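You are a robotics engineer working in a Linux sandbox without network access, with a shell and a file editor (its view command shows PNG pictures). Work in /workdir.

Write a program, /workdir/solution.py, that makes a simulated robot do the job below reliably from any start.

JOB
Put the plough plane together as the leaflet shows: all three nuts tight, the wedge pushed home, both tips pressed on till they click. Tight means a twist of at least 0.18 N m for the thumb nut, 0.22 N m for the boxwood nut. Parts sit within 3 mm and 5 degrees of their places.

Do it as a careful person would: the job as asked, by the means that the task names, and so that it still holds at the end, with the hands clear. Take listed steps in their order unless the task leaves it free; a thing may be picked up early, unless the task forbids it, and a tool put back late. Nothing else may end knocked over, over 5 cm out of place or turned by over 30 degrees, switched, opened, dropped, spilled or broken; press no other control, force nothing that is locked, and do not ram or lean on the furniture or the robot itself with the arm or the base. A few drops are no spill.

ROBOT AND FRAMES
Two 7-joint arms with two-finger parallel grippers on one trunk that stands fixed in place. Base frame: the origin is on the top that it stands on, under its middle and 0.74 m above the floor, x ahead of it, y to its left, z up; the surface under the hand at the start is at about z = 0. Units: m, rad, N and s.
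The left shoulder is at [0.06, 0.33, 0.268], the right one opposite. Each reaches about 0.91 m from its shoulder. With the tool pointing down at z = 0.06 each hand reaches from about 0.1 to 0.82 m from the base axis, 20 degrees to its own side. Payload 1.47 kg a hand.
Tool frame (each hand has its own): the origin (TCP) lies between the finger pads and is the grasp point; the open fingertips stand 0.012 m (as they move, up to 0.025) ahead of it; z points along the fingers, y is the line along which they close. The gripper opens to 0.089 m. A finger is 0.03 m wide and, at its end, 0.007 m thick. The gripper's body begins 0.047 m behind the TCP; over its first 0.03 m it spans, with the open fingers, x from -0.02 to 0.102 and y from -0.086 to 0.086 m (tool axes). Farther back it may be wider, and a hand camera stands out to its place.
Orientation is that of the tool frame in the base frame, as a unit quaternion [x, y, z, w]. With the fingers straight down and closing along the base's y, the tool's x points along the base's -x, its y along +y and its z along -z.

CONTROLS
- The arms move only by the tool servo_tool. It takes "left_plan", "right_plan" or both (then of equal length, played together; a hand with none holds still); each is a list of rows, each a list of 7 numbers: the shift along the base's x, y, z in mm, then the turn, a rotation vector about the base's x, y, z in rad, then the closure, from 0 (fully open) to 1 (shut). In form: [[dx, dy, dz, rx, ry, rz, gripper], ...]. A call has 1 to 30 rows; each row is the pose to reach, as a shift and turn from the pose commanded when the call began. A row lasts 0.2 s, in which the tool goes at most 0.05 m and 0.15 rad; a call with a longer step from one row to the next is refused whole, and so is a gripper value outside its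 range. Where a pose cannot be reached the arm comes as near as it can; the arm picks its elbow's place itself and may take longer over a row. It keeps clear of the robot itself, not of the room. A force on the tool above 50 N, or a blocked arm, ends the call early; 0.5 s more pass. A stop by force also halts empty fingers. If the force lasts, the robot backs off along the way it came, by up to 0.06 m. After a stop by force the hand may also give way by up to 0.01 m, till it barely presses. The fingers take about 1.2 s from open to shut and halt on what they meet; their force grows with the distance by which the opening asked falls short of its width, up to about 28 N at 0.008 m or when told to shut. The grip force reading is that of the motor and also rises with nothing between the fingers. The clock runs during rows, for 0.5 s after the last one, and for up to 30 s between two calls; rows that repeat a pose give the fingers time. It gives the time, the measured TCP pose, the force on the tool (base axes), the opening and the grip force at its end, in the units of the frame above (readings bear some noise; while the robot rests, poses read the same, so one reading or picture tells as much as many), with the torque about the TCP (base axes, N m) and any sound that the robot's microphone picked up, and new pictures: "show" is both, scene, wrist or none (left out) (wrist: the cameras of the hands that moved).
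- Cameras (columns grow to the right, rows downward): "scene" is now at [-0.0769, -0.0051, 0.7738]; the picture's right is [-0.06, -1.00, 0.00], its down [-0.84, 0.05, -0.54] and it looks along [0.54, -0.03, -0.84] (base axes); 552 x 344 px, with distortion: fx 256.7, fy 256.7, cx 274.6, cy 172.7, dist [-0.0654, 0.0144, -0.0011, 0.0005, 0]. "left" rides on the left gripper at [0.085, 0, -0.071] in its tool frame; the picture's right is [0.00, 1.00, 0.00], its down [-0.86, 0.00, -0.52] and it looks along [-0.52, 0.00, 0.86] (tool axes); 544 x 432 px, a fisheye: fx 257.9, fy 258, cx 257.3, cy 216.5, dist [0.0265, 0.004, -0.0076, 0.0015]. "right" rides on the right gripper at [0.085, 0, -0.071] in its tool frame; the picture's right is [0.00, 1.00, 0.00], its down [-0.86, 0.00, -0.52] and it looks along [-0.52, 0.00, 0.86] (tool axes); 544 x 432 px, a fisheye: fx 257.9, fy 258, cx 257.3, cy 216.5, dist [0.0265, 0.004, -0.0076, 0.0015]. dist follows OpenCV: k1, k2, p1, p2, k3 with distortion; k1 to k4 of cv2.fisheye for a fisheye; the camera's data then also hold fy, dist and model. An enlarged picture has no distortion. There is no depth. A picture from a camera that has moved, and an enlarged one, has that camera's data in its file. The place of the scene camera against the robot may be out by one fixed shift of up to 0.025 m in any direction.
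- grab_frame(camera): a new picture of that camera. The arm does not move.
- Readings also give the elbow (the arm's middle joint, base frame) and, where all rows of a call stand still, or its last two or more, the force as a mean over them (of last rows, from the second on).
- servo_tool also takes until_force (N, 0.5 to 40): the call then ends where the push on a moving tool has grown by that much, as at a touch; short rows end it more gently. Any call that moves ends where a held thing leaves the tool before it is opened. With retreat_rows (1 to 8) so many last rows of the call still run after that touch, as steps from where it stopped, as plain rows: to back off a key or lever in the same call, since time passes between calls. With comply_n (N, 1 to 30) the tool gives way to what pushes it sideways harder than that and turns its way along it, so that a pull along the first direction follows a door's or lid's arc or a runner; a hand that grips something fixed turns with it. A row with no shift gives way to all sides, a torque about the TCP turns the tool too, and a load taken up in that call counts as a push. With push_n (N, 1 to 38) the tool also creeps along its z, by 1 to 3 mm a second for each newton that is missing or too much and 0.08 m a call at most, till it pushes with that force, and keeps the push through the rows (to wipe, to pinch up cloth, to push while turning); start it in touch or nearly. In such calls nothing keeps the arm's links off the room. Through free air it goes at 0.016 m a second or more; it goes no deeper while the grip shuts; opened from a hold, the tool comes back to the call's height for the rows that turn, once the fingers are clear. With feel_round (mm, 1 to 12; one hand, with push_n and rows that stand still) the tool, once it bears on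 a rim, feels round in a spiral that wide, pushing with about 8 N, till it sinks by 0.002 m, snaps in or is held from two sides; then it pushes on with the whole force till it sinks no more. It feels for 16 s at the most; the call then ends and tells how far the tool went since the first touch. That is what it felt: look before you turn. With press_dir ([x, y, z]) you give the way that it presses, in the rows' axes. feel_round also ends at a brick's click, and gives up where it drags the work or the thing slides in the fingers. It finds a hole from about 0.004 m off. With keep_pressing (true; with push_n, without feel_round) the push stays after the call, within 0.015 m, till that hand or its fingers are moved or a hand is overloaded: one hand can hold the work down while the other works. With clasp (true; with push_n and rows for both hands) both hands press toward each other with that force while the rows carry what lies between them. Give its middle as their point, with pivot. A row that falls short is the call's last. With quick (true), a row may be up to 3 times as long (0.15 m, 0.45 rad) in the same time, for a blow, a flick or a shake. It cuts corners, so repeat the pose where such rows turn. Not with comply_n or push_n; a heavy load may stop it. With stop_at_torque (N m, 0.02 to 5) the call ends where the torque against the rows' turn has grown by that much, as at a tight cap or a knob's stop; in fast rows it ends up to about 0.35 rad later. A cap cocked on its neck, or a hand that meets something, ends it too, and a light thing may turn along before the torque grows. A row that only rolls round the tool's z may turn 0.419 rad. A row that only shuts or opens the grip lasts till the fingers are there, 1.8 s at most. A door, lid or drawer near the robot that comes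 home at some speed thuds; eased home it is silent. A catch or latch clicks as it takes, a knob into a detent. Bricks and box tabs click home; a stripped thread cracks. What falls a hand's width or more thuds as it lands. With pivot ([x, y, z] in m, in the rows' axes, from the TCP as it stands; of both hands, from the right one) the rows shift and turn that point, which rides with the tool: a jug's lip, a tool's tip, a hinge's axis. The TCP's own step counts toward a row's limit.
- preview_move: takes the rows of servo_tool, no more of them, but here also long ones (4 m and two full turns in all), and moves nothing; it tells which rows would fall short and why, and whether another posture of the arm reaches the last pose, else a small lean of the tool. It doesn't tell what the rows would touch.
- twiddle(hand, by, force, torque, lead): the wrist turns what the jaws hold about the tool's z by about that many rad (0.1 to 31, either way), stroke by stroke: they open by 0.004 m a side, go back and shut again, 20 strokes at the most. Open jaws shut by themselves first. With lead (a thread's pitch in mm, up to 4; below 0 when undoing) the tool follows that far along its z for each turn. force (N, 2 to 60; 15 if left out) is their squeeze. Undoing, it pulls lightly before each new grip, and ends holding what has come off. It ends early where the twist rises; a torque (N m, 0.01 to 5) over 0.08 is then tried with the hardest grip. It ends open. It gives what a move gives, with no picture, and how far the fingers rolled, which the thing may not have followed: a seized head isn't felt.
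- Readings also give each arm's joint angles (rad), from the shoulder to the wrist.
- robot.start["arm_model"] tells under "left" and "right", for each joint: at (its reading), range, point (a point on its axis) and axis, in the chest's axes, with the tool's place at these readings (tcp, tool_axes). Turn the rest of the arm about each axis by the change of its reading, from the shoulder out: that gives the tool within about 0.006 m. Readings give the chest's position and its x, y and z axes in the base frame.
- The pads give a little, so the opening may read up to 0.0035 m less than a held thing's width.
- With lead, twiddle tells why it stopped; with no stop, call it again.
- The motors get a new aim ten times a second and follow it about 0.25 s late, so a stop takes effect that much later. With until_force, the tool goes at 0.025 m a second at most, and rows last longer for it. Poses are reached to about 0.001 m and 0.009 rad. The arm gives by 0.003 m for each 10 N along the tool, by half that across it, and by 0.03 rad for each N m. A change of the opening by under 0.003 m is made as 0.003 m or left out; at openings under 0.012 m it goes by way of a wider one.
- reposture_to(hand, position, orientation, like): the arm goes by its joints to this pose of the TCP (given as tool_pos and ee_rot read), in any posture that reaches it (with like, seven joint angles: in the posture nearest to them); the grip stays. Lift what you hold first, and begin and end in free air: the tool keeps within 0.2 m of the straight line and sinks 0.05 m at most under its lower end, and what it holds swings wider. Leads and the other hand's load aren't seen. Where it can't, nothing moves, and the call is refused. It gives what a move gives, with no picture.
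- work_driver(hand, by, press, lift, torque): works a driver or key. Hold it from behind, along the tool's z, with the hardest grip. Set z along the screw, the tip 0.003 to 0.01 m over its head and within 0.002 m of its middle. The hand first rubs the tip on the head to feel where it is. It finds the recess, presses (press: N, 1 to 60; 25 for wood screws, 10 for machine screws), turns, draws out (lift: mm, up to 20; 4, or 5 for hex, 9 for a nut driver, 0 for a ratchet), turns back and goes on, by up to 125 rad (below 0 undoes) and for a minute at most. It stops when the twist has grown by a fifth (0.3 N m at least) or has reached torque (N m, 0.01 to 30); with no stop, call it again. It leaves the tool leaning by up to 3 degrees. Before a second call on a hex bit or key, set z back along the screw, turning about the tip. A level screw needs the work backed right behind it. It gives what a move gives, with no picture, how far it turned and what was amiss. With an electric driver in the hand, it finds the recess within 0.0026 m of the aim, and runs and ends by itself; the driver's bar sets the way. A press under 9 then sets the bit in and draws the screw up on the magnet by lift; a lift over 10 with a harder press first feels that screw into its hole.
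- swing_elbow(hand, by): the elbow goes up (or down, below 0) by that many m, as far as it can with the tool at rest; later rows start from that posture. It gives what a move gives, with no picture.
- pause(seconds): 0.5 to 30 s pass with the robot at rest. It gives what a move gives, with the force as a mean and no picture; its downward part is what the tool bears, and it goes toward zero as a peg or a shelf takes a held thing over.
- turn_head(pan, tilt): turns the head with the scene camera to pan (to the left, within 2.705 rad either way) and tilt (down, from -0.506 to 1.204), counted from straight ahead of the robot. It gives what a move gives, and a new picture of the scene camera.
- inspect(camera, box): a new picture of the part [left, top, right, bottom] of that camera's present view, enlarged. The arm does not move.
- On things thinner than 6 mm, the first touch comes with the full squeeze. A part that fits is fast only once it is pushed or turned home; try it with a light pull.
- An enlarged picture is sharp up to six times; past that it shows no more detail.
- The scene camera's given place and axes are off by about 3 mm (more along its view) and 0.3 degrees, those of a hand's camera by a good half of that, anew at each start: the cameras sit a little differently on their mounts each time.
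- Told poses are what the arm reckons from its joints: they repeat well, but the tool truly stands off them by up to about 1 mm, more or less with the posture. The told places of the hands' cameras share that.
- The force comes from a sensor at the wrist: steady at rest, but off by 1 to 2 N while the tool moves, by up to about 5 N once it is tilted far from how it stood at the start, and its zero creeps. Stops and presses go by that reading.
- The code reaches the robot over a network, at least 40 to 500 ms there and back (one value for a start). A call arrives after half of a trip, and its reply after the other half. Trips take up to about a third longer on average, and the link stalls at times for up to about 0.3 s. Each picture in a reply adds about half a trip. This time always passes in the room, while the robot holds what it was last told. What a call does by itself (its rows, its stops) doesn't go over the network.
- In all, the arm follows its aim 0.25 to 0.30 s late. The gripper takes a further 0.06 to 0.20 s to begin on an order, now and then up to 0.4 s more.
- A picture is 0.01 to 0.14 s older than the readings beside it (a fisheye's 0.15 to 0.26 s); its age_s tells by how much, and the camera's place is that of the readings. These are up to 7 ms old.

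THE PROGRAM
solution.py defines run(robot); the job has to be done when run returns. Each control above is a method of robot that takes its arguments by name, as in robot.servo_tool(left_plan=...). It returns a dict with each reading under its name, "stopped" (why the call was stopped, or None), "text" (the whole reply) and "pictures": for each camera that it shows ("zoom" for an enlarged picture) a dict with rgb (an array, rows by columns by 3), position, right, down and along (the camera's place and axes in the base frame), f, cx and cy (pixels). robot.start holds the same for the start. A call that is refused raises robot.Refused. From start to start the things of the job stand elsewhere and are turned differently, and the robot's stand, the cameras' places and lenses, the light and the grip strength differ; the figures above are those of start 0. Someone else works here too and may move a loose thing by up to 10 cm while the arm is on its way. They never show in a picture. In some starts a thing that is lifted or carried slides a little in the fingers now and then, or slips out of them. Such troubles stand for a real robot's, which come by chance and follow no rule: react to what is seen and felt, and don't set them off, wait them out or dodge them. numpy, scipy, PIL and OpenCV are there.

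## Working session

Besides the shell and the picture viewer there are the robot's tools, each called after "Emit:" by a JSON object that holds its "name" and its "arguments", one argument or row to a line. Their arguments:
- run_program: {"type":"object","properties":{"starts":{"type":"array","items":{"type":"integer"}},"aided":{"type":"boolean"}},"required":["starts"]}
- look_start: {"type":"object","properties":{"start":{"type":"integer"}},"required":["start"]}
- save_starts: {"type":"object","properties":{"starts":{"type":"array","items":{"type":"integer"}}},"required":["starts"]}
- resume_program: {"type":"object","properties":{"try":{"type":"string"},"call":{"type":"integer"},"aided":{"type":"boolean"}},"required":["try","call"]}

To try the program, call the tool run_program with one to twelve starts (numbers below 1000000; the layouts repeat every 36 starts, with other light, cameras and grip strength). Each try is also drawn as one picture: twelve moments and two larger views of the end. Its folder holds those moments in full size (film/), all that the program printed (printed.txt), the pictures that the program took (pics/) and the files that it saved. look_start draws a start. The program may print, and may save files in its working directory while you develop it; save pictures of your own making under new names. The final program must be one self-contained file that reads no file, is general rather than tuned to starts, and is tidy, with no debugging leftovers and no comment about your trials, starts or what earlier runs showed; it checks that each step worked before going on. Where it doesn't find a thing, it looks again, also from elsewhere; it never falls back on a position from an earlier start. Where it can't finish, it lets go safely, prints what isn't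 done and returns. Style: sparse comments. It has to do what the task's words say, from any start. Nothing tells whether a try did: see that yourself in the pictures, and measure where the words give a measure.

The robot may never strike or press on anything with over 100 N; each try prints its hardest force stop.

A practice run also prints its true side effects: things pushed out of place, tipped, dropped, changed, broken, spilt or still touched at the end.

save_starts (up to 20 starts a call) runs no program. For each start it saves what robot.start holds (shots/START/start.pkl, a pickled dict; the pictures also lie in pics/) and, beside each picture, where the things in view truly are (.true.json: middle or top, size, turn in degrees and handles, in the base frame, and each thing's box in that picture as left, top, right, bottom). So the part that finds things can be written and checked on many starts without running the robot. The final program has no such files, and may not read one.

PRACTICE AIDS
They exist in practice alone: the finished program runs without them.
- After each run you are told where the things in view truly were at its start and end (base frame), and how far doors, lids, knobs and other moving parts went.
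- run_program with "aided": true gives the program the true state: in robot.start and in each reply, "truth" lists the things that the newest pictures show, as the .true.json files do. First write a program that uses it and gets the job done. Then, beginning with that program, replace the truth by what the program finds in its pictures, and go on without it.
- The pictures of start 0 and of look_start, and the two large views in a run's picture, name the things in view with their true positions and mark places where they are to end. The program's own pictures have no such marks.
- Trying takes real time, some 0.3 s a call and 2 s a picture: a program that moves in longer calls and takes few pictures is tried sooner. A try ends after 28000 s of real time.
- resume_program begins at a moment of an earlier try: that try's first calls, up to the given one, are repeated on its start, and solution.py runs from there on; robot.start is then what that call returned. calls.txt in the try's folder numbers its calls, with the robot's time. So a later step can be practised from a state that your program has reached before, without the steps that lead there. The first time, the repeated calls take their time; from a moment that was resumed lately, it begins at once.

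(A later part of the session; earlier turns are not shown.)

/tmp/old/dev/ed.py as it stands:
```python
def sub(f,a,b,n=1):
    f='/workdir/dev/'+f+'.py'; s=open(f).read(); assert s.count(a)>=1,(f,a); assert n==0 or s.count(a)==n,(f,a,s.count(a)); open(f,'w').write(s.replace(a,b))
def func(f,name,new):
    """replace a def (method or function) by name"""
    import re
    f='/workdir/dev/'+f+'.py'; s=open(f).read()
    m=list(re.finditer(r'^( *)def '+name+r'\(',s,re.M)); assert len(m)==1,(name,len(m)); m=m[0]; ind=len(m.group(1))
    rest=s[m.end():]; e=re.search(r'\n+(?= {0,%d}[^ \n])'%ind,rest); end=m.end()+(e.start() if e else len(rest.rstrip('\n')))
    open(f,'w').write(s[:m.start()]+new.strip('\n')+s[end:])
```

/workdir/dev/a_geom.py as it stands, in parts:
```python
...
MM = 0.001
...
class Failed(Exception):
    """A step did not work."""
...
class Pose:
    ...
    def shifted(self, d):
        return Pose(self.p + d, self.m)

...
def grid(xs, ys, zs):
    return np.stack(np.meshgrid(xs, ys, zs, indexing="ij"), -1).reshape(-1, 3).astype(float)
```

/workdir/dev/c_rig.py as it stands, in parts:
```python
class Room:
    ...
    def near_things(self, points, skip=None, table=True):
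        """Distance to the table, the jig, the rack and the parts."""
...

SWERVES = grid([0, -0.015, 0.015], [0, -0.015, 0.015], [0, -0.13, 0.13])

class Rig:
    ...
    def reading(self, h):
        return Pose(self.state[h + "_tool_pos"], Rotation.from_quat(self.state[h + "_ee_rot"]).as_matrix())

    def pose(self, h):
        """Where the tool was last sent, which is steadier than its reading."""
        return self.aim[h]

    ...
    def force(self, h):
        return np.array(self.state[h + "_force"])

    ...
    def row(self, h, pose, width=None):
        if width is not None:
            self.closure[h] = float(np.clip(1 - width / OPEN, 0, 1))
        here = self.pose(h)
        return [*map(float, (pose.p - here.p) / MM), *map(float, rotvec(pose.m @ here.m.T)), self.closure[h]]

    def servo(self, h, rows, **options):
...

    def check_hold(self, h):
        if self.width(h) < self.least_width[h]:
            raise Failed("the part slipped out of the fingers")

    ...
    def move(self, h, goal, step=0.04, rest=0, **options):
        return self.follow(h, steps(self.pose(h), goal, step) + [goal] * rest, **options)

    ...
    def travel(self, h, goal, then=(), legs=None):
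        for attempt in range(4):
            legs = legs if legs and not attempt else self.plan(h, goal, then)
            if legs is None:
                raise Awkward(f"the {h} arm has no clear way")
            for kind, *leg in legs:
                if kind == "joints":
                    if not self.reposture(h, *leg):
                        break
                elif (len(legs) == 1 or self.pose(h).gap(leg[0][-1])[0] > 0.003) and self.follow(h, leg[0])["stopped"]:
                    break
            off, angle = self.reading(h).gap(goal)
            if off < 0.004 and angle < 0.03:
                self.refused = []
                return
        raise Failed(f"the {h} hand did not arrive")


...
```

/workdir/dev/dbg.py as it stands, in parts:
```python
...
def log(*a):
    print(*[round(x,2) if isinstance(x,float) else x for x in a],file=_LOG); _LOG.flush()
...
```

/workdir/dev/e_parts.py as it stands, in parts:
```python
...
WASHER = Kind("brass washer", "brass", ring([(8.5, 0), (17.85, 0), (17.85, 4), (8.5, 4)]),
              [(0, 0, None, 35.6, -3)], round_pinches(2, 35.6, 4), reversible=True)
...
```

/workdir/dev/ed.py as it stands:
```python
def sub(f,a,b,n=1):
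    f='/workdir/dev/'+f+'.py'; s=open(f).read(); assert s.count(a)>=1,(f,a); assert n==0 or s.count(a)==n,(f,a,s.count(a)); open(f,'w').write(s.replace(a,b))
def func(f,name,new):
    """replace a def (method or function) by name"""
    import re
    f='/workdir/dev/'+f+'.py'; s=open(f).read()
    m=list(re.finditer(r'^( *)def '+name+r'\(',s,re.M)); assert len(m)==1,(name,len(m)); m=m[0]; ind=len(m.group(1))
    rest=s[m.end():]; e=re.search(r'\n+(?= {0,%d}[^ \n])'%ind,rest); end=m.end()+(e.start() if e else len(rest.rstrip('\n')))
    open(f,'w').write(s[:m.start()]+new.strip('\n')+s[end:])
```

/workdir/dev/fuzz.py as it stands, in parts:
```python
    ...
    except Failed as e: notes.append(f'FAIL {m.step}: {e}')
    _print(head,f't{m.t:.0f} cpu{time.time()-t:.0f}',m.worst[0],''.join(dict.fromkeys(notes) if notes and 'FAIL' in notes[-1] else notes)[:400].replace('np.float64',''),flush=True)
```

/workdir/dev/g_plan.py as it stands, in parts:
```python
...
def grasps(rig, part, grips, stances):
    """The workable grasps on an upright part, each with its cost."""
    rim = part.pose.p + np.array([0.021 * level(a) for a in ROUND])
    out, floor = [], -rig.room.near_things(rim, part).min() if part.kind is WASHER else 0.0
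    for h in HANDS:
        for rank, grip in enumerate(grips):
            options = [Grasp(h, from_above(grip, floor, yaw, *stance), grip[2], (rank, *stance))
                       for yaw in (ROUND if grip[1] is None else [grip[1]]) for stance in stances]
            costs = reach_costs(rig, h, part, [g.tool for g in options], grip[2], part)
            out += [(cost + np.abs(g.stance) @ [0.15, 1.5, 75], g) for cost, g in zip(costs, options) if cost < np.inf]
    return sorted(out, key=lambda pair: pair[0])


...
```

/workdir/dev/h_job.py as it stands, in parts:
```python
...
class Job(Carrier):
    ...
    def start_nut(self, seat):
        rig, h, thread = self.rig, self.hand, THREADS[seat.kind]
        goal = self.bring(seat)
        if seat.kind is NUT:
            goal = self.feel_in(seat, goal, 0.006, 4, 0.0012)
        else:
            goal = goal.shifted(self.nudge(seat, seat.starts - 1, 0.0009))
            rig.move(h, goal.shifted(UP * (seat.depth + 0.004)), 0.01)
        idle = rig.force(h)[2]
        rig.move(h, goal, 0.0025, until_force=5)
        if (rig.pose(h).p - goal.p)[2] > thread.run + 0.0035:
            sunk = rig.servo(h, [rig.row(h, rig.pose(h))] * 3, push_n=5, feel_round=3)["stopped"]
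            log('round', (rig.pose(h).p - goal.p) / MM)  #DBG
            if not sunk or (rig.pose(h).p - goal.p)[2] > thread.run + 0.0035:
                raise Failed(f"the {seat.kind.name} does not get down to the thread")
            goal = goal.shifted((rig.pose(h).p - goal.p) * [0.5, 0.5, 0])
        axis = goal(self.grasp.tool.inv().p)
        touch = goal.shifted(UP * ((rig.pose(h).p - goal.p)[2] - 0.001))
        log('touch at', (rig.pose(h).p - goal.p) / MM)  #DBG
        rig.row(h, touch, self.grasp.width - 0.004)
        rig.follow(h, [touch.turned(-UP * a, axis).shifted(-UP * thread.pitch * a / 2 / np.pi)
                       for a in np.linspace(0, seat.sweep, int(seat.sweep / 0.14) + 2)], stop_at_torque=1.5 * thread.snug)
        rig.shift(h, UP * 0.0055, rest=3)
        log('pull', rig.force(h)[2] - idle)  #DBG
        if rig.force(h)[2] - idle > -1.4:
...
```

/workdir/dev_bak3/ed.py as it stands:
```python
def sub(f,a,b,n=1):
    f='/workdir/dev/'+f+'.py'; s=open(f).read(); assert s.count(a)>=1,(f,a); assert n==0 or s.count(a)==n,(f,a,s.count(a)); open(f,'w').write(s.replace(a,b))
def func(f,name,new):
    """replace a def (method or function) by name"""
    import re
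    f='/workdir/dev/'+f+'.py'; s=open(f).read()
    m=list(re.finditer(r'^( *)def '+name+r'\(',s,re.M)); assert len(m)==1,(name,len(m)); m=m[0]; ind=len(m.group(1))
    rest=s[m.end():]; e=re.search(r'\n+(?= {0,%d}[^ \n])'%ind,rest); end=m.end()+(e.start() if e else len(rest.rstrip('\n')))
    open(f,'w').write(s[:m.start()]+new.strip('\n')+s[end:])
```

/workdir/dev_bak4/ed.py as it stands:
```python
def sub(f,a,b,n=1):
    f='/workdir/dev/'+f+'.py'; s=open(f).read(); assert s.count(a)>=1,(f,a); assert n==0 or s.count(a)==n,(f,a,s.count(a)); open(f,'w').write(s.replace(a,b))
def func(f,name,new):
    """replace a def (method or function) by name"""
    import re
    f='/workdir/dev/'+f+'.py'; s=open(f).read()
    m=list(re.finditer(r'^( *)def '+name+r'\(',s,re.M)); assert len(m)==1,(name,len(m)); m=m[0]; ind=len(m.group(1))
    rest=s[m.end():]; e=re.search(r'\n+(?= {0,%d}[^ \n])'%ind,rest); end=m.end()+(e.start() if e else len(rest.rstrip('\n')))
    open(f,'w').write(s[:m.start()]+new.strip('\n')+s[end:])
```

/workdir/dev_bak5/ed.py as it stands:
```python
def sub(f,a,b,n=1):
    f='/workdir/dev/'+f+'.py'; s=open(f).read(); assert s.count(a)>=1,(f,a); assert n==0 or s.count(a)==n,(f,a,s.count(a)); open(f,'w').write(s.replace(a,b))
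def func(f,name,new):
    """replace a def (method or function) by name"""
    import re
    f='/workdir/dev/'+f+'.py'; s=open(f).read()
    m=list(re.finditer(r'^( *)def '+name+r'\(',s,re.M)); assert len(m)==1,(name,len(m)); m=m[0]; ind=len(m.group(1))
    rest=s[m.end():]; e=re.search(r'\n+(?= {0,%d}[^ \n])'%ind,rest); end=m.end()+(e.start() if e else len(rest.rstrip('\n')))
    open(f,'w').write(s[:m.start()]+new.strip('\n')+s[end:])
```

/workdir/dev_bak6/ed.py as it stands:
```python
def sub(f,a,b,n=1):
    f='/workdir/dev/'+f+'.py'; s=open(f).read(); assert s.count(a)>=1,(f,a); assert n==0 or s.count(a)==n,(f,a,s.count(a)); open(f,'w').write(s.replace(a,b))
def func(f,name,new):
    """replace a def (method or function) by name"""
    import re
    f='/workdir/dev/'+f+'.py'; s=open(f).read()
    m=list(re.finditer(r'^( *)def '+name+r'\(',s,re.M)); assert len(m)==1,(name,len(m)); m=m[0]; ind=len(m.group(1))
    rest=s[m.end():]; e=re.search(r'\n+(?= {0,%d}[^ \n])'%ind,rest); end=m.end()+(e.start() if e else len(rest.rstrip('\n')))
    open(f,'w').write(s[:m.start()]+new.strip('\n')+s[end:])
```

```bash
cd /workdir && python3 - <<'E'
exec(open('dev/ed.py').read())
sub('c_rig','''    def check_hold(self, h):''','''    def reckon(self, h):
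        """Work out where the tool was last sent, from where it is and how hard it is pushed."""
        self.aim[h] = self.reading(h).shifted(-GIVE * self.force(h))

    def feel_round(self, h):
        """Bear down lightly in a spiral till the load sinks, and ease off where it got to."""
        if not self.servo(h, [self.row(h, self.pose(h))] * 3, push_n=5, feel_round=3)["stopped"]:
            self.reckon(h)
            self.move(h, self.reading(h))

    def check_hold(self, h):''')
sub('c_rig','''                self.refused = []
                return
''','''                self.refused = []
                return
            self.reckon(h)
''')
sub('c_rig','SWERVES = grid(','GIVE = 0.00035\nSWERVES = grid(')
sub('h_job','''        rig.move(h, goal, 0.0025, until_force=5)
        if (rig.pose(h).p - goal.p)[2] > thread.run + 0.0035:
            sunk = rig.servo(h, [rig.row(h, rig.pose(h))] * 3, push_n=5, feel_round=3)["stopped"]
            log('round', (rig.pose(h).p - goal.p) / MM)  #DBG
            if not sunk or (rig.pose(h).p - goal.p)[2] > thread.run + 0.0035:
                raise Failed(f"the {seat.kind.name} does not get down to the thread")
            goal = goal.shifted((rig.pose(h).p - goal.p) * [0.5, 0.5, 0])
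''','''        for force in (5, 7, None):
            if force:
                rig.move(h, goal, 0.0025, until_force=force)
            else:
                rig.feel_round(h)
                log('round', (rig.pose(h).p - goal.p) / MM)  #DBG
                goal = goal.shifted((rig.pose(h).p - goal.p) * [0.5, 0.5, 0])
            if (rig.pose(h).p - goal.p)[2] < thread.run + 0.0035:
                break
        else:
            raise Failed(f"the {seat.kind.name} does not get down to the thread")
''')
E
for r in 202 206; do echo "=== $r"; awk '/== pick brass washer/{c++} c>=1' runs/047_start$r/log.txt | grep -v "^ *lie\|z-free\|^target\|^lift\|^checkpoint\|^noticed" | sed 's/np.float64//g; s/  */ /g' | grep "TRUTH\|^look\|FAILED\|== pick\|DROP\|until_force=6\|g2[0-9]" | cut -c1-150 | head -52; done
```

```text
=== 202
== pick brass washer [0.30 0.03 0.02] [((0.0), 'left', (0, 0)), ((0.0), 'left', (0, 0))]
look brass washer [1.50 2.05 0.00] -0.0 0.89 tilt 0.0 [brass truth-seen [-0.59 0.02 -0.00] tilt 0]
 #156 t363.1 r740 servo left_plan=6 until_force=6 p[0.3058,0.0357,0.0385] F[-0.1,0.3,-0.2] T[-0.04,-0.02,-0.01] w0.0435 g0.0
 #157 t364.9 r743 servo left_plan=1 p[0.3059,0.0357,0.0384] F[0.3,0.3,0.0] T[-0.03,0.04,-0.01] w0.0351 g24.3
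 #158 t368.0 r748 servo left_plan=7 p[0.4326,0.0009,0.1785] F[0.0,0.3,-0.2] T[-0.04,0.0,-0.01] w0.0351 g24.0
DROP at [0.43 0.00 0.18] fence frame [ 0.07 -0.03 0.18]
 TRUTH new brass washer [432.00 20.00 2.00] yaw 150.0 tilt 180
FAILED the part slipped out of the fingers ['slide_on:1984', '_bring:2373', 'bring:1901', 'go:1490', 'travel:1044', '_follow:2364', 'grip:870', 'servo
== pick brass washer [ 0.43 0.02 -0.00] []
look brass washer [ 0.68 -0.36 -0.00] -0.0 0.87 tilt 0.0 [brass truth-seen [-1.29 0.01 0.00] tilt 180]
 #169 t386.5 r776 servo left_plan=6 until_force=6 p[0.4331,0.0299,0.0314] F[0.4,0.4,0.2] T[0.01,0.04,-0.04] w0.0433 g0.1
 TRUTH new brass washer [445.00 19.00 2.00] yaw 150.0 tilt 180
FAILED the brass washer was not caught by the fingers ['pick:1847', 'take:1680', 'lose:1600']
== pick brass washer [ 0.44 0.02 -0.00] []
look brass washer [ 0.76 -0.32 -0.00] -0.0 0.88 tilt 0.0 [brass truth-seen [-0.62 -0.24 0.00] tilt 180]
 #180 t408.0 r813 servo left_plan=7 until_force=6 p[0.4457,0.0295,0.0311] F[-0.2,0.2,0.0] T[-0.02,-0.01,0.02] w0.0433 g0.1
FAILED the brass washer was not caught by the fingers ['pick:1847', 'take:1680', 'lose:1600']
== pick brass washer [ 0.45 0.02 -0.00] []
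look brass washer [ 0.57 -0.63 -0.00] -0.0 0.88 tilt 0.0 [brass truth-seen [-0.58 -0.16 0.00] tilt 180]
 #191 t428.9 r847 servo left_plan=6 until_force=6 p[0.4483,0.0293,0.0311] F[0.2,0.4,-0.2] T[-0.05,0.01,-0.02] w0.044 g0.1
 TRUTH new brass washer [459.00 19.00 2.00] yaw 149.0 tilt 180
 TRUTH new brass washer [454.00 19.00 2.00] yaw 149.0 tilt 180
FAILED the brass washer was not caught by the fingers ['pick:1847', 'take:1680', 'lose:1600']
== pick brass washer [ 0.45 0.02 -0.00] [((2.16), 'right', (0, -0.011)), ((2.21), 'left', (0, -0.011))]
look brass washer [-0.21 -1.59 0.00] 0.0 0.92 tilt 0.0 [brass truth-seen [ 0.68 1.09 -0.00] tilt 180]
 #202 t447.4 r877 servo left_plan=6 until_force=6 p[0.4506,0.0296,0.0283] F[-0.1,0.1,-0.1] T[-0.01,-0.02,-0.01] w0.0433 g0.0
FAILED the brass washer was not caught by the fingers ['pick:1843', 'take:1680', 'lose:1600']
== pick brass washer [ 0.46 0.02 -0.00] [((1.52), 'right', (0, -0.011)), ((1.56), 'left', (0, -0.011))]
look brass washer [-1.22 -0.21 0.00] 0.0 0.86 tilt 0.0 [brass truth-seen [ 1.22 -1.13 -0.00] tilt 180]
 #215 t470.9 r914 servo right_plan=6 until_force=6 p[0.459,0.0324,0.0263] F[0.0,0.0,-0.1] T[0.0,0.01,0.0] w0.0435 g0.0
 TRUTH new brass washer [474.00 25.00 2.00] yaw 149.0 tilt 180
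FAILED the brass washer was not caught by the fingers ['pick:1843', 'take:1680', 'lose:1600']
== pick brass washer [0.49 0.03 0.00] [((0.71), 'left', (0, 0)), ((0.73), 'left', (0.3, 0))]
look brass washer [-0.78 -1.24 0.00] 0.0 0.95 tilt 0.0 [brass truth-seen [-11.25 -3.08 -0.00] tilt 180]
 #227 t493.8 r951 servo left_plan=6 until_force=6 p[0.4848,0.0285,0.0242] F[0.1,0.2,0.1] T[-0.02,0.01,0.0] w0.044 g0.0
 TRUTH new brass washer [485.00 29.00 2.00] yaw 149.0 tilt 180
 #228 t495.7 r954 servo left_plan=1 p[0.4847,0.0282,0.0248] F[0.2,-0.3,1.3] T[-0.02,0.04,0.0] w0.0356 g24.4
 TRUTH new brass washer [560.00 -35.00 139.00] yaw 44.0 tilt 180
 #229 t500.4 r960 servo left_plan=19 p[0.5597,-0.034,0.1622] F[0.1,0.4,0.2] T[-0.05,0.01,-0.02] w0.0356 g23.8
 TRUTH new brass washer [560.00 -35.00 118.00] yaw 43.0 tilt 179
 #231 t502.3 r965 servo left_plan=3 p[0.5593,-0.0344,0.1411] F[0.5,0.3,-0.3] T[-0.02,0.06,-0.01] w0.0356 g23.9
 TRUTH new brass washer [559.00 -35.00 106.00] yaw 43.0 tilt 179
 #232 t503.9 r968 servo left_plan=4 until_force=5 p[0.5589,-0.0346,0.129] F[0.1,0.2,-0.3] T[-0.02,0.0,0.0] w0.0356 g23.6
 TRUTH new brass washer [560.00 -35.00 82.00] yaw 43.0 tilt 180
 #233 t505.7 r971 servo left_plan=6 until_force=18 p[0.5591,-0.0344,0.1049] F[-0.2,0.6,1.4] T[0.01,0.01,0.0] w0.0356 g23.8
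== pick brass washer [0.25 0.03 0.02] [((0.0), 'left', (0, 0)), ((0.01), 'left', (0, 0))]
look brass washer [ 0.06 0.29 -0.16] -0.0 0.83 tilt 1.29 [brass truth-seen [-0.53 -0.20 0.16] tilt 0]
 #239 t516.7 r992 servo left_plan=6 until_force=6 p[0.2504,0.0358,0.0381] F[0.2,0.0,0.0] T[0.02,0.03,0.0] w0.0433 g0.1
 #240 t518.1 r994 servo left_plan=1 p[0.2503,0.0353,0.0383] F[-0.1,-0.1,0.8] T[-0.03,0.04,-0.01] w0.0356 g24.0
 #241 t520.1 r998 servo left_plan=5 p[0.3646,-0.0063,0.1459] F[0.2,0.2,0.0] T[-0.03,0.02,0.0] w0.0356 g24.2
DROP at [ 0.36 -0.01 0.15] fence frame [ 0.14 -0.03 0.15]
 TRUTH new brass washer [368.00 -7.00 13.00] yaw -165.0 tilt 43
=== 206
== pick brass washer [ 0.60 -0.04 0.02] [((0.0), 'right', (0, 0)), ((0.01), 'right', (0, 0))]
look brass washer [-0.33 1.20 0.00] -0.0 0.91 tilt 0.0 [brass truth-seen [ 0.32 1.21 -0.00] tilt 0]
 #152 t352.8 r676 servo right_plan=6 until_force=6 p[0.5945,-0.0352,0.0383] F[-0.1,-0.4,0.3] T[0.06,-0.02,0.0] w0.0436 g0.1
 #153 t354.2 r679 servo right_plan=1 p[0.5945,-0.0351,0.0383] F[-0.2,-0.4,0.8] T[0.07,0.0,0.0] w0.0356 g26.4
 #154 t356.1 r682 servo right_plan=3 p[0.5939,-0.0349,0.1587] F[0.1,-0.2,0.3] T[0.02,0.02,0.0] w0.0356 g25.6
DROP at [ 0.59 -0.04 0.16] fence frame [ 0.19 -0.07 0.16]
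 TRUTH new brass washer [630.00 -72.00 8.00] yaw 132.0 tilt 161
FAILED the part slipped out of the fingers ['slide_on:1984', '_bring:2373', 'bring:1901', 'go:1490', 'travel:1044', '_follow:2364', 'grip:870', 'servo
== pick brass washer [ 0.63 -0.07 0.00] [((0.06), 'right', (0, 0)), ((0.39), 'right', (-0.25, 0))]
look brass washer [0.63 1.67 3.52] -0.2 0.88 tilt 18.86 [brass truth-seen [0.90 0.89 0.71] tilt 161]
 #165 t376.5 r713 servo right_plan=6 until_force=6 p[0.6295,-0.0815,0.0341] F[-0.1,-0.4,0.6] T[0.01,-0.01,-0.01] w0.0439 g0.0
 #166 t378.4 r715 servo right_plan=1 p[0.6295,-0.0814,0.0342] F[-0.2,-0.4,0.4] T[0.02,-0.02,-0.01] w0.0 g21.5
FAILED the brass washer was not caught by the fingers ['pick:1847', 'take:1680', 'lose:1600']
== pick brass washer [ 0.63 -0.07 0.00] [((0.03), 'right', (0, 0)), ((0.28), 'right', (0.15, 0))]
look brass washer [1.42 0.40 2.81] -0.15 0.88 tilt 18.86 [brass truth-seen [0.55 1.52 1.52] tilt 161]
 #176 t395.7 r745 servo right_plan=6 until_force=6 p[0.6297,-0.0805,0.0331] F[-0.1,-0.6,0.6] T[0.05,0.0,-0.01] w0.0432 g0.1
 #177 t397.6 r747 servo right_plan=1 p[0.6295,-0.0806,0.033] F[-0.2,-0.7,0.5] T[0.07,-0.03,-0.02] w0.0 g20.6
FAILED the brass washer was not caught by the fingers ['pick:1847', 'take:1680', 'lose:1600']
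== pick brass washer [ 0.63 -0.07 0.00] [((0.03), 'right', (0, 0)), ((0.28), 'right', (0.15, 0))]
look brass washer [1.86 0.68 4.33] -1.77 0.87 tilt 19.1 [brass truth-seen [0.08 1.57 0.04] tilt 161]
 #187 t415.6 r780 servo right_plan=6 until_force=6 p[0.6244,-0.0824,0.0338] F[-0.1,-0.4,0.7] T[0.01,-0.01,-0.02] w0.0432 g0.1
FAILED the brass washer was not caught by the fingers ['pick:1847', 'take:1680', 'lose:1600']
== pick brass washer [ 0.63 -0.07 0.00] [((0.03), 'right', (0, 0)), ((0.28), 'right', (0.15, 0))]
look brass washer [1.60 0.65 4.81] -1.02 0.87 tilt 18.99 [brass truth-seen [ 0.10 1.70 -0.01] tilt 161]
 #198 t436.4 r814 servo right_plan=6 until_force=6 p[0.6243,-0.0831,0.034] F[0.0,-0.7,0.5] T[0.06,-0.01,-0.01] w0.0432 g0.0
 #199 t438.2 r815 servo right_plan=1 p[0.6241,-0.0832,0.0344] F[-0.3,-0.5,0.6] T[0.03,-0.05,-0.02] w0.0 g20.3
FAILED the brass washer was not caught by the fingers ['pick:1847', 'take:1680', 'lose:1600']
== pick brass washer [ 0.62 -0.07 0.02] []
look brass washer [ 4.44 0.54 -12.67] -153.32 0.89 tilt 18.36 [brass truth-seen [0.70 2.14 0.86] tilt 161]
look brass washer [ 0.54 -0.26 0.21] -2.98 0.89 tilt 17.89 [brass truth-seen [0.16 2.38 0.65] tilt 161]
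 #222 t476.2 r880 servo right_plan=6 until_force=6 p[0.629,-0.081,0.0329] F[-0.2,-0.7,0.9] T[0.03,-0.02,-0.01] w0.0432 g0.1
 TRUTH new brass washer [634.00 -70.00 8.00] yaw 138.0 tilt 158
 #223 t478.3 r883 servo right_plan=1 p[0.6288,-0.0814,0.0332] F[-0.1,-0.8,3.4] T[0.02,-0.04,-0.01] w0.0 g20.0
 TRUTH new brass washer [642.00 -71.00 8.00] yaw 133.0 tilt 160
FAILED the brass washer was not caught by the fingers ['pick:1847', 'take:1680', 'lose:1600']
== pick brass washer [ 0.65 -0.04 0.02] [((0.01), 'right', (0, 0)), ((0.04), 'right', (0, 0))]
look brass washer [-0.28 0.36 0.30] -0.0 0.82 tilt 1.01 [brass truth-seen [-0.23 1.92 -0.30] tilt 0]
 #233 t495.1 r912 servo right_plan=6 until_force=6 p[0.6503,-0.0346,0.0384] F[-0.2,-0.3,0.3] T[0.03,-0.03,0.0] w0.0439 g0.0
 #234 t496.7 r914 servo right_plan=1 p[0.6503,-0.0346,0.0385] F[0.0,-0.5,0.5] T[0.05,-0.01,0.0] w0.0356 g25.4
 #235 t500.1 r919 servo right_plan=11 p[0.3395,0.0356,0.1581] F[-0.2,-0.2,0.1] T[0.03,-0.03,0.0] w0.0356 g26.1
 #237 t502.1 r925 servo right_plan=2 p[0.3406,0.0355,0.1397] F[-0.1,-0.2,0.0] T[0.02,-0.01,0.0] w0.0356 g26.3
 #238 t504.0 r928 servo right_plan=5 until_force=5 p[0.3408,0.0354,0.1277] F[0.0,-0.1,-0.2] T[0.01,0.0,0.0] w0.0356 g25.5
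 #239 t505.8 r932 servo right_plan=5 until_force=18 p[0.3403,0.0354,0.1046] F[-2.0,-2.2,4.9] T[-0.02,-0.01,-0.02] w0.0356 g25.6
== pick brass washer [ 0.64 -0.07 0.00] [((0.0), 'right', (0, 0)), ((0.23), 'right', (0.15, 0))]
look brass washer [1.57 2.89 3.46] 9.71 0.88 tilt 20.51 [brass truth-seen [-0.26 1.10 -0.27] tilt 160]
look brass washer [-0.19 0.65 -0.54] 1.04 0.77 tilt 21.06 [brass truth-seen [-0.09 0.47 0.28] tilt 160]
 #247 t525.2 r964 servo right_plan=7 until_force=6 p[0.6421,-0.0786,0.0318] F[-0.3,-0.4,0.4] T[0.04,-0.04,-0.01] w0.0432 g0.1
 TRUTH new brass washer [642.00 -76.00 7.00] yaw 116.0 tilt 164
 #248 t527.3 r967 servo right_plan=1 p[0.6414,-0.0798,0.0343] F[-0.4,-1.1,1.6] T[0.04,0.01,0.01] w0.0 g21.1 stopped in row 1 (right hand): the held th
 TRUTH new brass washer [629.00 -89.00 2.00] yaw 114.0 tilt 180
FAILED the brass washer was not caught by the fingers ['pick:1847', 'take:1680', 'lose:1600']
== pick brass washer [ 0.63 -0.09 -0.00] [((0.16), 'right', (0, 0)), ((0.44), 'right', (-0.25, 0))]
```

```bash
cd /workdir && python3 - <<'E'
exec(open('dev/ed.py').read())
sub('g_plan','''    out, floor = [], -rig.room.near_things(rim, part).min() if part.kind is WASHER else 0.0
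''','''    out, floor = [], min(0.0, -rig.room.near_things(rim, part).min()) if part.kind is WASHER else 0.0
''')
E
for r in 207 201; do echo "=== $r"; awk '/== pick arm tip/{c++} c>=1' runs/047_start$r/log.txt | grep -v "^ *lie\|z-free\|^target\|^lift\|^checkpoint\|^noticed" | sed 's/np.float64//g; s/  */ /g' | grep "TRUTH\|^look\|FAILED\|== pick\|DROP\|until_force=6" | cut -c1-150 | head -32; done;  echo == 204; awk '/== pick depth/{c++} c>=1' runs/047_start204/log.txt | sed 's/np.float64//g; s/  */ /g' | grep "TRUTH\|^look\|FAILED\|== pick\|DROP\|until_force=6" | cut -c1-150 | head -62
```

```text
=== 207
== pick arm tip [0.38 0.02 0.00] [((0.07), 'left', (0, 0)), ((0.49), 'left', (0, 0.006))]
look arm tip [ 0.69 0.65 -0.00] 0.0 0.76 tilt 0.0 [arm t truth-seen [-0.60 -0.28 0.00] tilt 0]
 #359 t862.7 r1682 servo left_plan=6 until_force=6 p[0.3795,0.02,0.0283] F[0.3,0.4,-0.2] T[-0.08,0.05,0.0] w0.0228 g0.1
DROP at [ 0.45 -0.00 0.17] fence frame [ 0.04 -0.03 0.17]
 TRUTH new arm tip [432.00 9.00 9.00] yaw -19.0 tilt 0
FAILED the part slipped out of the fingers ['set_tip:2153', '_bring:2373', 'bring:1901', 'go:1490', 'travel:1044', '_follow:2364', 'grip:870', 'servo:
== pick arm tip [ 0.43 0.01 -0.00] []
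FAILED the arm tip lies where no hand can get at it ['pick:1846', 'lose:1600']
== pick arm tip [ 0.43 0.01 -0.00] []
FAILED the arm tip lies where no hand can get at it ['pick:1846', 'lose:1600']
== pick arm tip [ 0.43 0.01 -0.00] []
FAILED the arm tip lies where no hand can get at it ['pick:1846', 'lose:1600']
== pick arm tip [ 0.43 0.01 -0.00] []
FAILED the arm tip lies where no hand can get at it ['pick:1846', 'lose:1600']
== pick arm tip [0.42 0.01 0.01] []
look arm tip [ 11.33 1.96 -14.90] 0.0 0.93 tilt 0.0 [arm t truth-seen [-0.89 -0.64 0.00] tilt 0]
FAILED no hand can get at the arm tip ['pick:1847', 'take:1655']
== pick arm tip [ 0.43 0.01 -0.00] []
FAILED the arm tip lies where no hand can get at it ['pick:1846', 'lose:1600']
== pick arm tip [0.42 0.01 0.01] []
look arm tip [ 10.89 2.09 -14.89] 0.0 0.93 tilt 0.0 [arm t truth-seen [-0.41 -0.76 0.00] tilt 0]
FAILED no hand can get at the arm tip ['pick:1847', 'take:1655']
== pick arm tip [ 0.43 0.01 -0.00] []
FAILED the arm tip lies where no hand can get at it ['pick:1846', 'lose:1600']
== pick arm tip [0.42 0.01 0.01] []
look arm tip [ 10.81 2.21 -14.79] 0.0 0.95 tilt 0.0 [arm t truth-seen [-0.28 -0.91 0.00] tilt 0]
FAILED no hand can get at the arm tip ['pick:1847', 'take:1655']
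== pick arm tip [ 0.43 0.01 -0.00] []
FAILED the arm tip lies where no hand can get at it ['pick:1846', 'lose:1600']
== pick arm tip [0.42 0.01 0.02] []
look arm tip [ 9.91 0.84 -15.02] -0.0 1.0 tilt 0.0 [arm t truth-seen [0.46 0.56 0.00] tilt 0]
FAILED no hand can get at the arm tip ['pick:1847', 'take:1655']
=== 201
== pick arm tip [ 0.24 -0.02 -0.00] [((0.01), 'left', (0, 0)), ((0.19), 'left', (0, 0))]
look arm tip [ 0.48 -1.40 -0.00] -0.0 0.9 tilt 0.0 [arm t truth-seen [1.05 0.23 0.00] tilt 0]
 #392 t1025.0 r2024 servo left_plan=6 until_force=6 p[0.2458,-0.0206,0.0275] F[-0.5,0.0,-0.5] T[-0.01,-0.05,0.01] w0.0228 g0.1
DROP at [ 0.29 -0.02 0.17] fence frame [ 0.11 -0.01 0.17]
 TRUTH new arm tip [291.00 -23.00 29.00] yaw 127.0 tilt 0
FAILED the part slipped out of the fingers ['set_tip:2153', '_bring:2373', 'bring:1901', 'go:1490', 'travel:1044', '_follow:2364', 'grip:870', 'servo:
== pick arm tip [0.21 0.03 0.01] [((0.31), 'left', (0, 0)), ((0.41), 'left', (0, 0))]
look arm tip [-0.01 -3.98 12.77] 67.08 0.32 tilt 152.45 [arm t truth-seen [ 83.93 -57.77 11.14] tilt 0]
FAILED the arm tip is not where it was ['pick:1847', 'take:1667', 'close_look:1612', 'lose:1600']
== pick arm tip [ 0.29 -0.02 0.02] []
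FAILED the arm tip lies where no hand can get at it ['pick:1846', 'lose:1600']
== pick arm tip [ 0.29 -0.02 0.02] [((2.44), 'left', (0, -0.011)), ((2.44), 'left', (0, -0.011))]
look arm tip [-0.91 -2.01 1.05] 0.0 0.9 tilt 0.41 [arm t truth-seen [-0.41 0.89 0.41] tilt 0]
FAILED no hand can get at the arm tip ['pick:1847', 'take:1655']
== pick arm tip [ 0.29 -0.02 0.02] []
FAILED the arm tip lies where no hand can get at it ['pick:1846', 'lose:1600']
== pick arm tip [0.21 0.03 0.01] [((0.28), 'left', (0, 0)), ((0.43), 'left', (0, 0))]
look arm tip [ 6.48 -19.34 25.18] -0.36 0.55 tilt 14.25 [arm t truth-seen [ 78.99 -36.21 -17.99] tilt 0]
look arm tip [ 13.20 -14.07 -38.27] 0.33 0.13 tilt 0.0 [arm t truth-seen [ 65.90 -24.36 20.00] tilt 0]
FAILED the arm tip is not where it was ['pick:1847', 'take:1667', 'close_look:1612', 'lose:1600']
== pick arm tip [ 0.29 -0.02 0.07] [((0.82), 'left', (0.3, 0)), ((0.84), 'left', (0, 0.011))]
look arm tip [-24.84 -11.01 -61.70] -13.95 0.23 tilt 69.77 [arm t truth-seen [14.85 6.77 13.16] tilt 0]
FAILED the arm tip is not where it was ['pick:1847', 'take:1667', 'close_look:1612', 'lose:1600']
== pick arm tip [ 0.29 -0.02 0.02] [((2.41), 'left', (0, -0.011)), ((2.42), 'left', (0, -0.011))]
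look arm tip [-1.52 -0.42 1.04] -0.0 0.89 tilt 0.31 [arm t truth-seen [ 0.23 -0.58 0.48] tilt 0]
 #464 t1200.5 r2301 servo right_plan=6 until_force=6 p[0.2811,-0.021,0.0467] F[-0.1,0.9,0.3] T[-0.15,-0.02,-0.01] w0.0236 g0.1
 TRUTH new arm tip [ 221.00 -125.00 9.00] yaw 42.0 tilt 0
== pick arm tip [ 0.22 -0.13 -0.00] [((0.15), 'left', (0, 0)), ((0.16), 'left', (0, 0))]
look arm tip [ 1.06 -0.63 0.00] 0.0 0.95 tilt 0.0 [arm t truth-seen [0.94 0.81 0.00] tilt 0]
 #473 t1227.6 r2335 servo left_plan=6 until_force=6 p[0.2206,-0.1254,0.0278] F[-0.8,0.2,-0.6] T[-0.03,-0.1,0.0] w0.0228 g0.1
== pick arm tip [ 0.15 -0.29 -0.00] []
look arm tip [ 0.70 2.80 -0.00] 0.0 0.9 tilt 0.0 [arm t truth-seen [ 1.45 -1.98 0.00] tilt 0]
== 204
== pick depth stop [ 0.25 0.25 -0.00] [((0.38), 'right', (0, 0)), ((0.64), 'right', (0.15, 0))]
look depth stop [ 1.51 -4.09 0.00] 0.46 0.95 tilt 0.0 [depth truth-seen [-0.86 -1.86 -0.00] tilt 0]
 #136 t312.2 r621 servo right_plan=6 until_force=6 p[0.2787,0.2564,0.0323] F[-0.3,-0.1,0.2] T[0.03,-0.03,0.02] w0.0129 g0.0
DROP at [0.33 0.22 0.12] fence frame [ 0.02 -0.06 0.12]
 TRUTH new depth stop [295.00 220.00 9.00] yaw -98.0 tilt 0
FAILED the part slipped out of the fingers ['slide_on:1984', '_bring:2373', 'bring:1901', 'go:1490', 'travel:1044', '_follow:2364', 'grip:870', 'servo
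== pick depth stop [ 0.29 0.22 -0.00] [((2.18), 'right', (-0.25, 0)), ((2.29), 'left', (-0.25, 0))]
look depth stop [2.00 0.90 0.00] 0.09 0.95 tilt 0.0 [depth truth-seen [ 0.50 -2.07 -0.00] tilt 0]
FAILED no hand can get at the depth stop ['pick:1843', 'take:1655']
== pick depth stop [0.29 0.22 0.00] []
look depth stop [-1.66 -0.47 0.00] -0.4 0.92 tilt 0.0 [depth truth-seen [-0.24 -0.49 -0.00] tilt 0]
 #154 t373.3 r712 servo left_plan=6 until_force=6 p[0.3181,0.2198,0.0356] F[-0.6,-0.2,1.2] T[-0.04,-0.1,0.07] w0.0129 g0.1 stopped in row 6 (left hand
FAILED the depth stop was not caught by the fingers ['pick:1847', 'take:1680', 'lose:1600']
== pick depth stop [ 0.29 0.22 -0.00] [((2.09), 'right', (-0.25, 0)), ((2.2), 'left', (-0.25, 0))]
look depth stop [0.17 0.09 0.00] -0.15 0.96 tilt 0.0 [depth truth-seen [-0.56 -0.16 -0.00] tilt 0]
 #165 t411.5 r778 servo left_plan=6 until_force=6 p[0.3183,0.2189,0.0415] F[-0.5,0.3,-0.2] T[-0.04,-0.06,0.05] w0.0129 g0.2 stopped in row 6 (left han
FAILED the depth stop was not caught by the fingers ['pick:1843', 'take:1680', 'lose:1600']
== pick depth stop [ 0.29 0.22 -0.00] [((2.13), 'right', (-0.25, 0)), ((2.24), 'left', (-0.25, 0))]
look depth stop [1.69 1.03 0.00] 0.05 0.96 tilt 0.0 [depth truth-seen [ 0.52 -1.62 -0.00] tilt 0]
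 #176 t454.2 r860 servo right_plan=7 until_force=6 p[0.3181,0.2192,0.0401] F[-1.4,0.6,0.4] T[0.0,-0.11,0.06] w0.0129 g0.0 stopped in row 7 (right hand
FAILED the depth stop was not caught by the fingers ['pick:1843', 'take:1680', 'lose:1600']
== pick depth stop [ 0.29 0.22 -0.00] [((2.2), 'right', (-0.25, 0)), ((2.31), 'left', (-0.25, 0))]
look depth stop [1.87 0.96 0.00] 0.03 0.96 tilt 0.0 [depth truth-seen [ 0.37 -2.04 -0.00] tilt 0]
FAILED no hand can get at the depth stop ['pick:1843', 'take:1655']
== pick depth stop [0.29 0.22 0.00] []
look depth stop [-1.77 -0.64 -0.00] -0.37 0.89 tilt 0.0 [depth truth-seen [-0.55 -0.39 -0.00] tilt 0]
 #193 t508.5 r954 servo left_plan=6 until_force=6 p[0.3178,0.2195,0.0383] F[-0.4,-0.1,0.0] T[0.0,-0.06,0.03] w0.0129 g0.1
 TRUTH new depth stop [460.00 112.00 79.00] yaw 102.0 tilt 11
 TRUTH new depth stop [480.00 85.00 27.00] yaw 74.0 tilt 5
 TRUTH new depth stop [481.00 85.00 9.00] yaw 74.0 tilt 0
== pick depth stop [ 0.49 0.08 -0.00] [((0.52), 'right', (0, 0)), ((0.69), 'left', (0, 0))]
look depth stop [3.00 2.02 0.00] 0.93 0.89 tilt 0.0 [depth truth-seen [-0.92 1.49 -0.00] tilt 0]
 #204 t539.6 r998 servo right_plan=6 until_force=6 p[0.4608,0.0909,0.0293] F[-0.2,-0.1,0.6] T[0.0,-0.04,0.02] w0.0514 g0.1
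== pick thumb nut [ 0.28 -0.08 -0.00] [((0.11), 'right', (0, 0)), ((0.12), 'right', (0, 0))]
look thumb nut [ 1.16 -3.05 -0.00] 0.0 0.72 tilt 0.0 [thumb truth-seen [-1.57 -0.26 0.50] tilt 0]
 #217 t564.3 r1038 servo right_plan=6 until_force=6 p[0.2803,-0.0788,0.0297] F[-0.3,-0.1,0.3] T[0.02,-0.04,0.02] w0.034 g0.0
DROP at [0.33 0.04 0.13] fence frame [0.14 0.06 0.13]
 TRUTH new thumb nut [312.00 49.00 22.00] yaw -147.0 tilt 23
FAILED the part slipped out of the fingers ['start_nut:2030', '_bring:2373', 'bring:1901', 'go:1490', 'travel:1044', '_follow:2364', 'grip:870', 'serv
== pick thumb nut [0.08 0.37 0.01] []
FAILED the thumb nut lies where no hand can get at it ['pick:1846', 'lose:1600']
== pick thumb nut [0.07 0.38 0.01] []
FAILED the thumb nut lies where no hand can get at it ['pick:1846', 'lose:1600']
== pick thumb nut [0.08 0.37 0.01] []
FAILED the thumb nut lies where no hand can get at it ['pick:1846', 'lose:1600']
== pick thumb nut [0.07 0.38 0.01] []
FAILED the thumb nut lies where no hand can get at it ['pick:1846', 'lose:1600']
== pick thumb nut [0.10 0.37 0.01] []
FAILED the thumb nut lies where no hand can get at it ['pick:1846', 'lose:1600']
== pick thumb nut [0.11 0.04 0.03] []
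look thumb nut [ 17.09 -26.72 -17.12] 83.24 0.72 tilt 80.0 [thumb truth-seen [176.87 36.33 11.86] tilt 23]
FAILED no hand can get at the thumb nut ['pick:1847', 'take:1655']
== pick thumb nut [0.13 0.02 0.01] []
look brass washer [-0.73 0.03 0.00] -0.0 0.86 tilt 0.0 [brass truth-seen [ 1.13 -0.10 -0.00] tilt 0]
 #488 t1020.7 r1875 servo left_plan=6 until_force=6 p[0.1517,0.0597,0.0389] F[-0.9,-0.6,-0.1] T[0.07,-0.12,0.01] w0.044 g0.1
FAILED there is no free spot for the brass washer ['pick:1848', 'shelve:1818', 'put_down:1732']
FAILED there is no free spot for the brass washer ['shelve:1818', 'put_down:1732']
FAILED there is no free spot for the brass washer ['shelve:1818', 'put_down:1732']
FAILED there is no free spot for the brass washer ['shelve:1818', 'put_down:1732']
FAILED there is no free spot for the brass washer ['shelve:1818', 'put_down:1732']
FAILED there is no free spot for the brass washer ['shelve:1818', 'put_down:1732']
FAILED there is no free spot for the brass washer ['shelve:1818', 'put_down:1732']
```

```bash
cd /workdir && sed -n 118,232p dev/f_find.py; cat /tmp/lie.py | head -20
```

```text
            which[chosen[better]], best[chosen[better]] = i, score[better]
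        while len(out) < count and best.max(initial=0) > 0.12:
            i = np.argmax(best)
            out.append(rests[which[i]].shifted(spots[i]))
            self.scores = getattr(self, 'scores', []) + [best[i]]  #DBG
            best[norm(spots - spots[i]) < apart] = 0
        return out

    def rank(self, shape, rests, spots, count):
        """The ways of lying that account for the most edges, each at its best spot."""
        found = [(score.max() * size ** 0.5, rest.shifted(spots[score.argmax()]))
                 for rest in rests for score, size in [self.evidence(shape, rest, spots, 2)]]
        return [pose for _, pose in sorted(found, key=lambda pair: -pair[0])[:count]]

    def facing(self, point, radius):
        """The pictures that are needed to take in this place."""
        room = [np.minimum(uv, vec(*v.rgb.shape[1::-1]) - uv).min() * v.pixel(point) for v in self.views for uv in [v.project(point)]]
        order = np.argsort(room)[::-1]
        return [self.views[i] for i in (order[:1] if max(room) > radius else order[:3]) if room[i] > -radius]


def turns(count, middle=(0, 0, 0)):
    return [flat([0, 0, 0], a) * Pose(-np.array(middle) * [1, 1, 0]) for a in np.arange(count) * 2 * np.pi / count]


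def fixture(chart, shape, rests, spots, things=(), rise=0.0):
    """The best pose of a large fixed thing, and its support."""
    size = norm(np.ptp(shape.faces.reshape(-1, 3), axis=0)) / 2
    return best_of(fit(chart.facing(pose.p, size), shape, pose, 3 * chart.cell, 3 * chart.cell / size, rise, others=things)
                   for pose in chart.scan(shape, rests, spots, 3, 0.02))


def lies(kind, cell, fallen):
    """For each way of lying on the table, upright first, a part's poses at the origin in all its turns."""
    return [[turn * rest for turn in turns(max(24, int(2.5 * kind.radius / cell)) if kind.spins(rest) else 1)]
            for rest in [kind.laid(np.eye(3))] + kind.falls * fallen]


def propped(kind):
    """The ways in which a part may lie with one side, or all of it, on something else."""
    out = []
    for rest in turns(1 if kind.round else 24, kind.middle):
        out += [rest.shifted(UP * z) for z in (0.008, 0.016)]
        for tilted in (rest.turned(level(a) * tilt, np.zeros(3)) for a in ROUND[::3] for tilt in (0.25, 0.48)):
            out.append(tilted.shifted(-UP * tilted(kind.corners)[:, 2].min()))
    return out


def askew(kind):
    """A part's poses with one point on the table, turned every way."""
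    downs = [np.sin(a) * X - np.cos(a) * UP for a in ROUND[1:12]] if kind.round else DIRECTIONS[::7]
    return [turn * kind.laid(Rotation.align_vectors([-UP], [down])[0].as_matrix()) for down in downs for turn in turns(24)]


def candidates(chart, room, kind, count, rests, ledge=0.0):
    """Poses at which a part of this kind may lie in one of these ways, each with its merit.

    `ledge` is the height of what it lies on, or None if that may be anything.
    """
    spots = chart.spots(cv2.erode(chart.tint[kind.colour].astype(np.uint8), np.ones((2, 2))), 0.012)
    spots, loose = spots[(room.far_things(spots) > 0.008) & (spots[:, 0] > -0.03) & (norm(spots - room.fence.p) < 0.55)], ledge != 0
    if ledge is not None:
        spots[:, 2] = ledge
        free = room.near_things(spots + 0.003 * UP, table=False)
        spots = spots[(free > 0) & (free < 0.006) if ledge else free > 0.004]
    out = []
    for pose in chart.scan(kind.shape, rests, spots, count, 0.004 if ledge is None else 0.012):
        views = chart.facing(pose(kind.middle), kind.radius)
        pose, support = fit(views, kind.shape, pose, 3 * chart.cell, kind.spins(pose) * 3 * chart.cell / kind.radius,
                            0.004 * loose, 0.15 * loose, room.shapes(), whole=0.6)
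        part, patch = Part(kind, pose), chart.cover([(kind.shape, pose)])
        seen = (patch & chart.open).sum() / max(1, patch.sum())
        mistakes = sum(p.kind is kind and norm(p.middle - part.middle) < 0.01 for p in room.lost)
        if room.near_things(part.corners).min() > -0.005:
            doubts = loose + (ledge is None and kind is not STOP) + part.fallen + max(0, mistakes - 1)
            support -= 0.7 * borrowed(views, kind.shape, pose, room.shapes())
            out.append(((support - 0.08 * doubts) * min(1.0, 0.4 + seen), kind, pose, chart))
    return out


def detect(views, middle, half, wanted, room, balls=()):
    """Add to the room the parts, at most so many of each kind, that these pictures show.

    Parts on the table come first, then those that are propped up, then strays on the jig or the rack.
    """
    cells = {kind: {STOCK: 0.0025, TIP: 0.0007 if room.mislaid(TIP) else 0.0012}.get(kind, 0.0012) for kind in wanted}
    charts = {cell: Chart(views, middle, half, cell, room.shapes(RACK), balls) for cell in set(cells.values())}
    pool, wanted, known = [], dict(wanted), room.shapes()
    for stage in ("table", "propped", "ledges"):
        for kind in filter(wanted.get, wanted):
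            cell, mislaid = cells[kind], room.mislaid(kind)
            if stage == "table":
                for rests in lies(kind, cell, mislaid):
                    pool += candidates(charts[cell], room, kind, 2 * wanted[kind] + 4, rests)
            elif stage == "propped" and (mislaid or kind is STOP):
                pool += candidates(charts[cell], room, kind, 4, propped(kind), None)
            elif stage == "ledges" and mislaid:
                chart = Chart(views, room.fence.p, 0.4, cell, balls=balls).without(known)
                for ledge, rests in product(LEDGES, lies(kind, cell, True)):
                    pool += candidates(chart, room, kind, 2, rests, ledge)
        found = []
        for merit, kind, pose, chart in sorted(pool, key=lambda c: -c[0] - 3 * c[1].radius):
            if not wanted[kind] or merit < (0.5 if stage != "table" else 0.62 if kind is not STOP else 9):
                continue
            patch = chart.cover([(kind.shape, pose)])
            share = chart.tint[kind.colour][patch].sum() / max((patch & chart.open).sum(), 0.5 * patch.sum(), 1)
            note('cand', stage, kind.name, pose.p, round(merit, 2), round(share, 2))  #DBG
            if share > (0.18 if kind is TIP else 0.35):
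                found.append(Part(kind, pose))
                found[-1].support = merit  #DBG
                wanted[kind] -= 1
                for other in {chart, *charts.values()}:
                    taken = cv2.dilate(other.cover([(kind.shape, pose)]).astype(np.uint8), np.ones((3, 3))) > 0
                    other.tint = {name: mask & ~taken for name, mask in other.tint.items()}
        room.parts += found
"""replay the close looks of runs with every kind counted as mislaid"""
PIECES=('a_geom','b_arm','d_shape','e_parts','c_rig','f_find','g_plan','h_job')
exec(open('/workdir/dev/lib.py').read())
import os,re
def room_of(v):
    R=Room(); R.fence,R.rack,R.leaflet=v.room
    for k,p,held,fitted in v.parts: R.parts.append(Part(k,p)); R.parts[-1].held,R.parts[-1].fitted=held,fitted
    return R
ALL='-a' in sys.argv; IM=[]
for r in [x for x in sys.argv[1:] if x[0]!='-']:
    names=re.findall(r'^look (\D+?) \[',open(r+'/log.txt').read(),re.M)
    for o,name in zip(sorted(glob.glob(r+'/o*_look.jpg')),names):
        f=o.replace('/o','/v').replace('_look.jpg','.pkl'); v=loadv(f); R=room_of(v); T=pickle.load(open(f,'rb'))['truth']
        c=vec(*v.rgb.shape[1::-1])/2
        part=min((p for p in R.parts if p.kind.name==name and not p.fitted),key=lambda p:norm(v.project(p.middle)-c)); kind=part.kind
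        if '-n' not in sys.argv: R.lost=[part]
        if '-s' in sys.argv and kind is not STOP: continue
        job=Eyes.__new__(Eyes); job.room=R; t=time.time()
        pose,s0=fit([v],kind.shape,part.pose,.011,.12*kind.spins(part.pose),others=R.shapes(part))
        po,s=job.lie_of(part,v,pose); a=np.degrees(np.arccos(np.clip(po.m[2,2],-1,1)))
```

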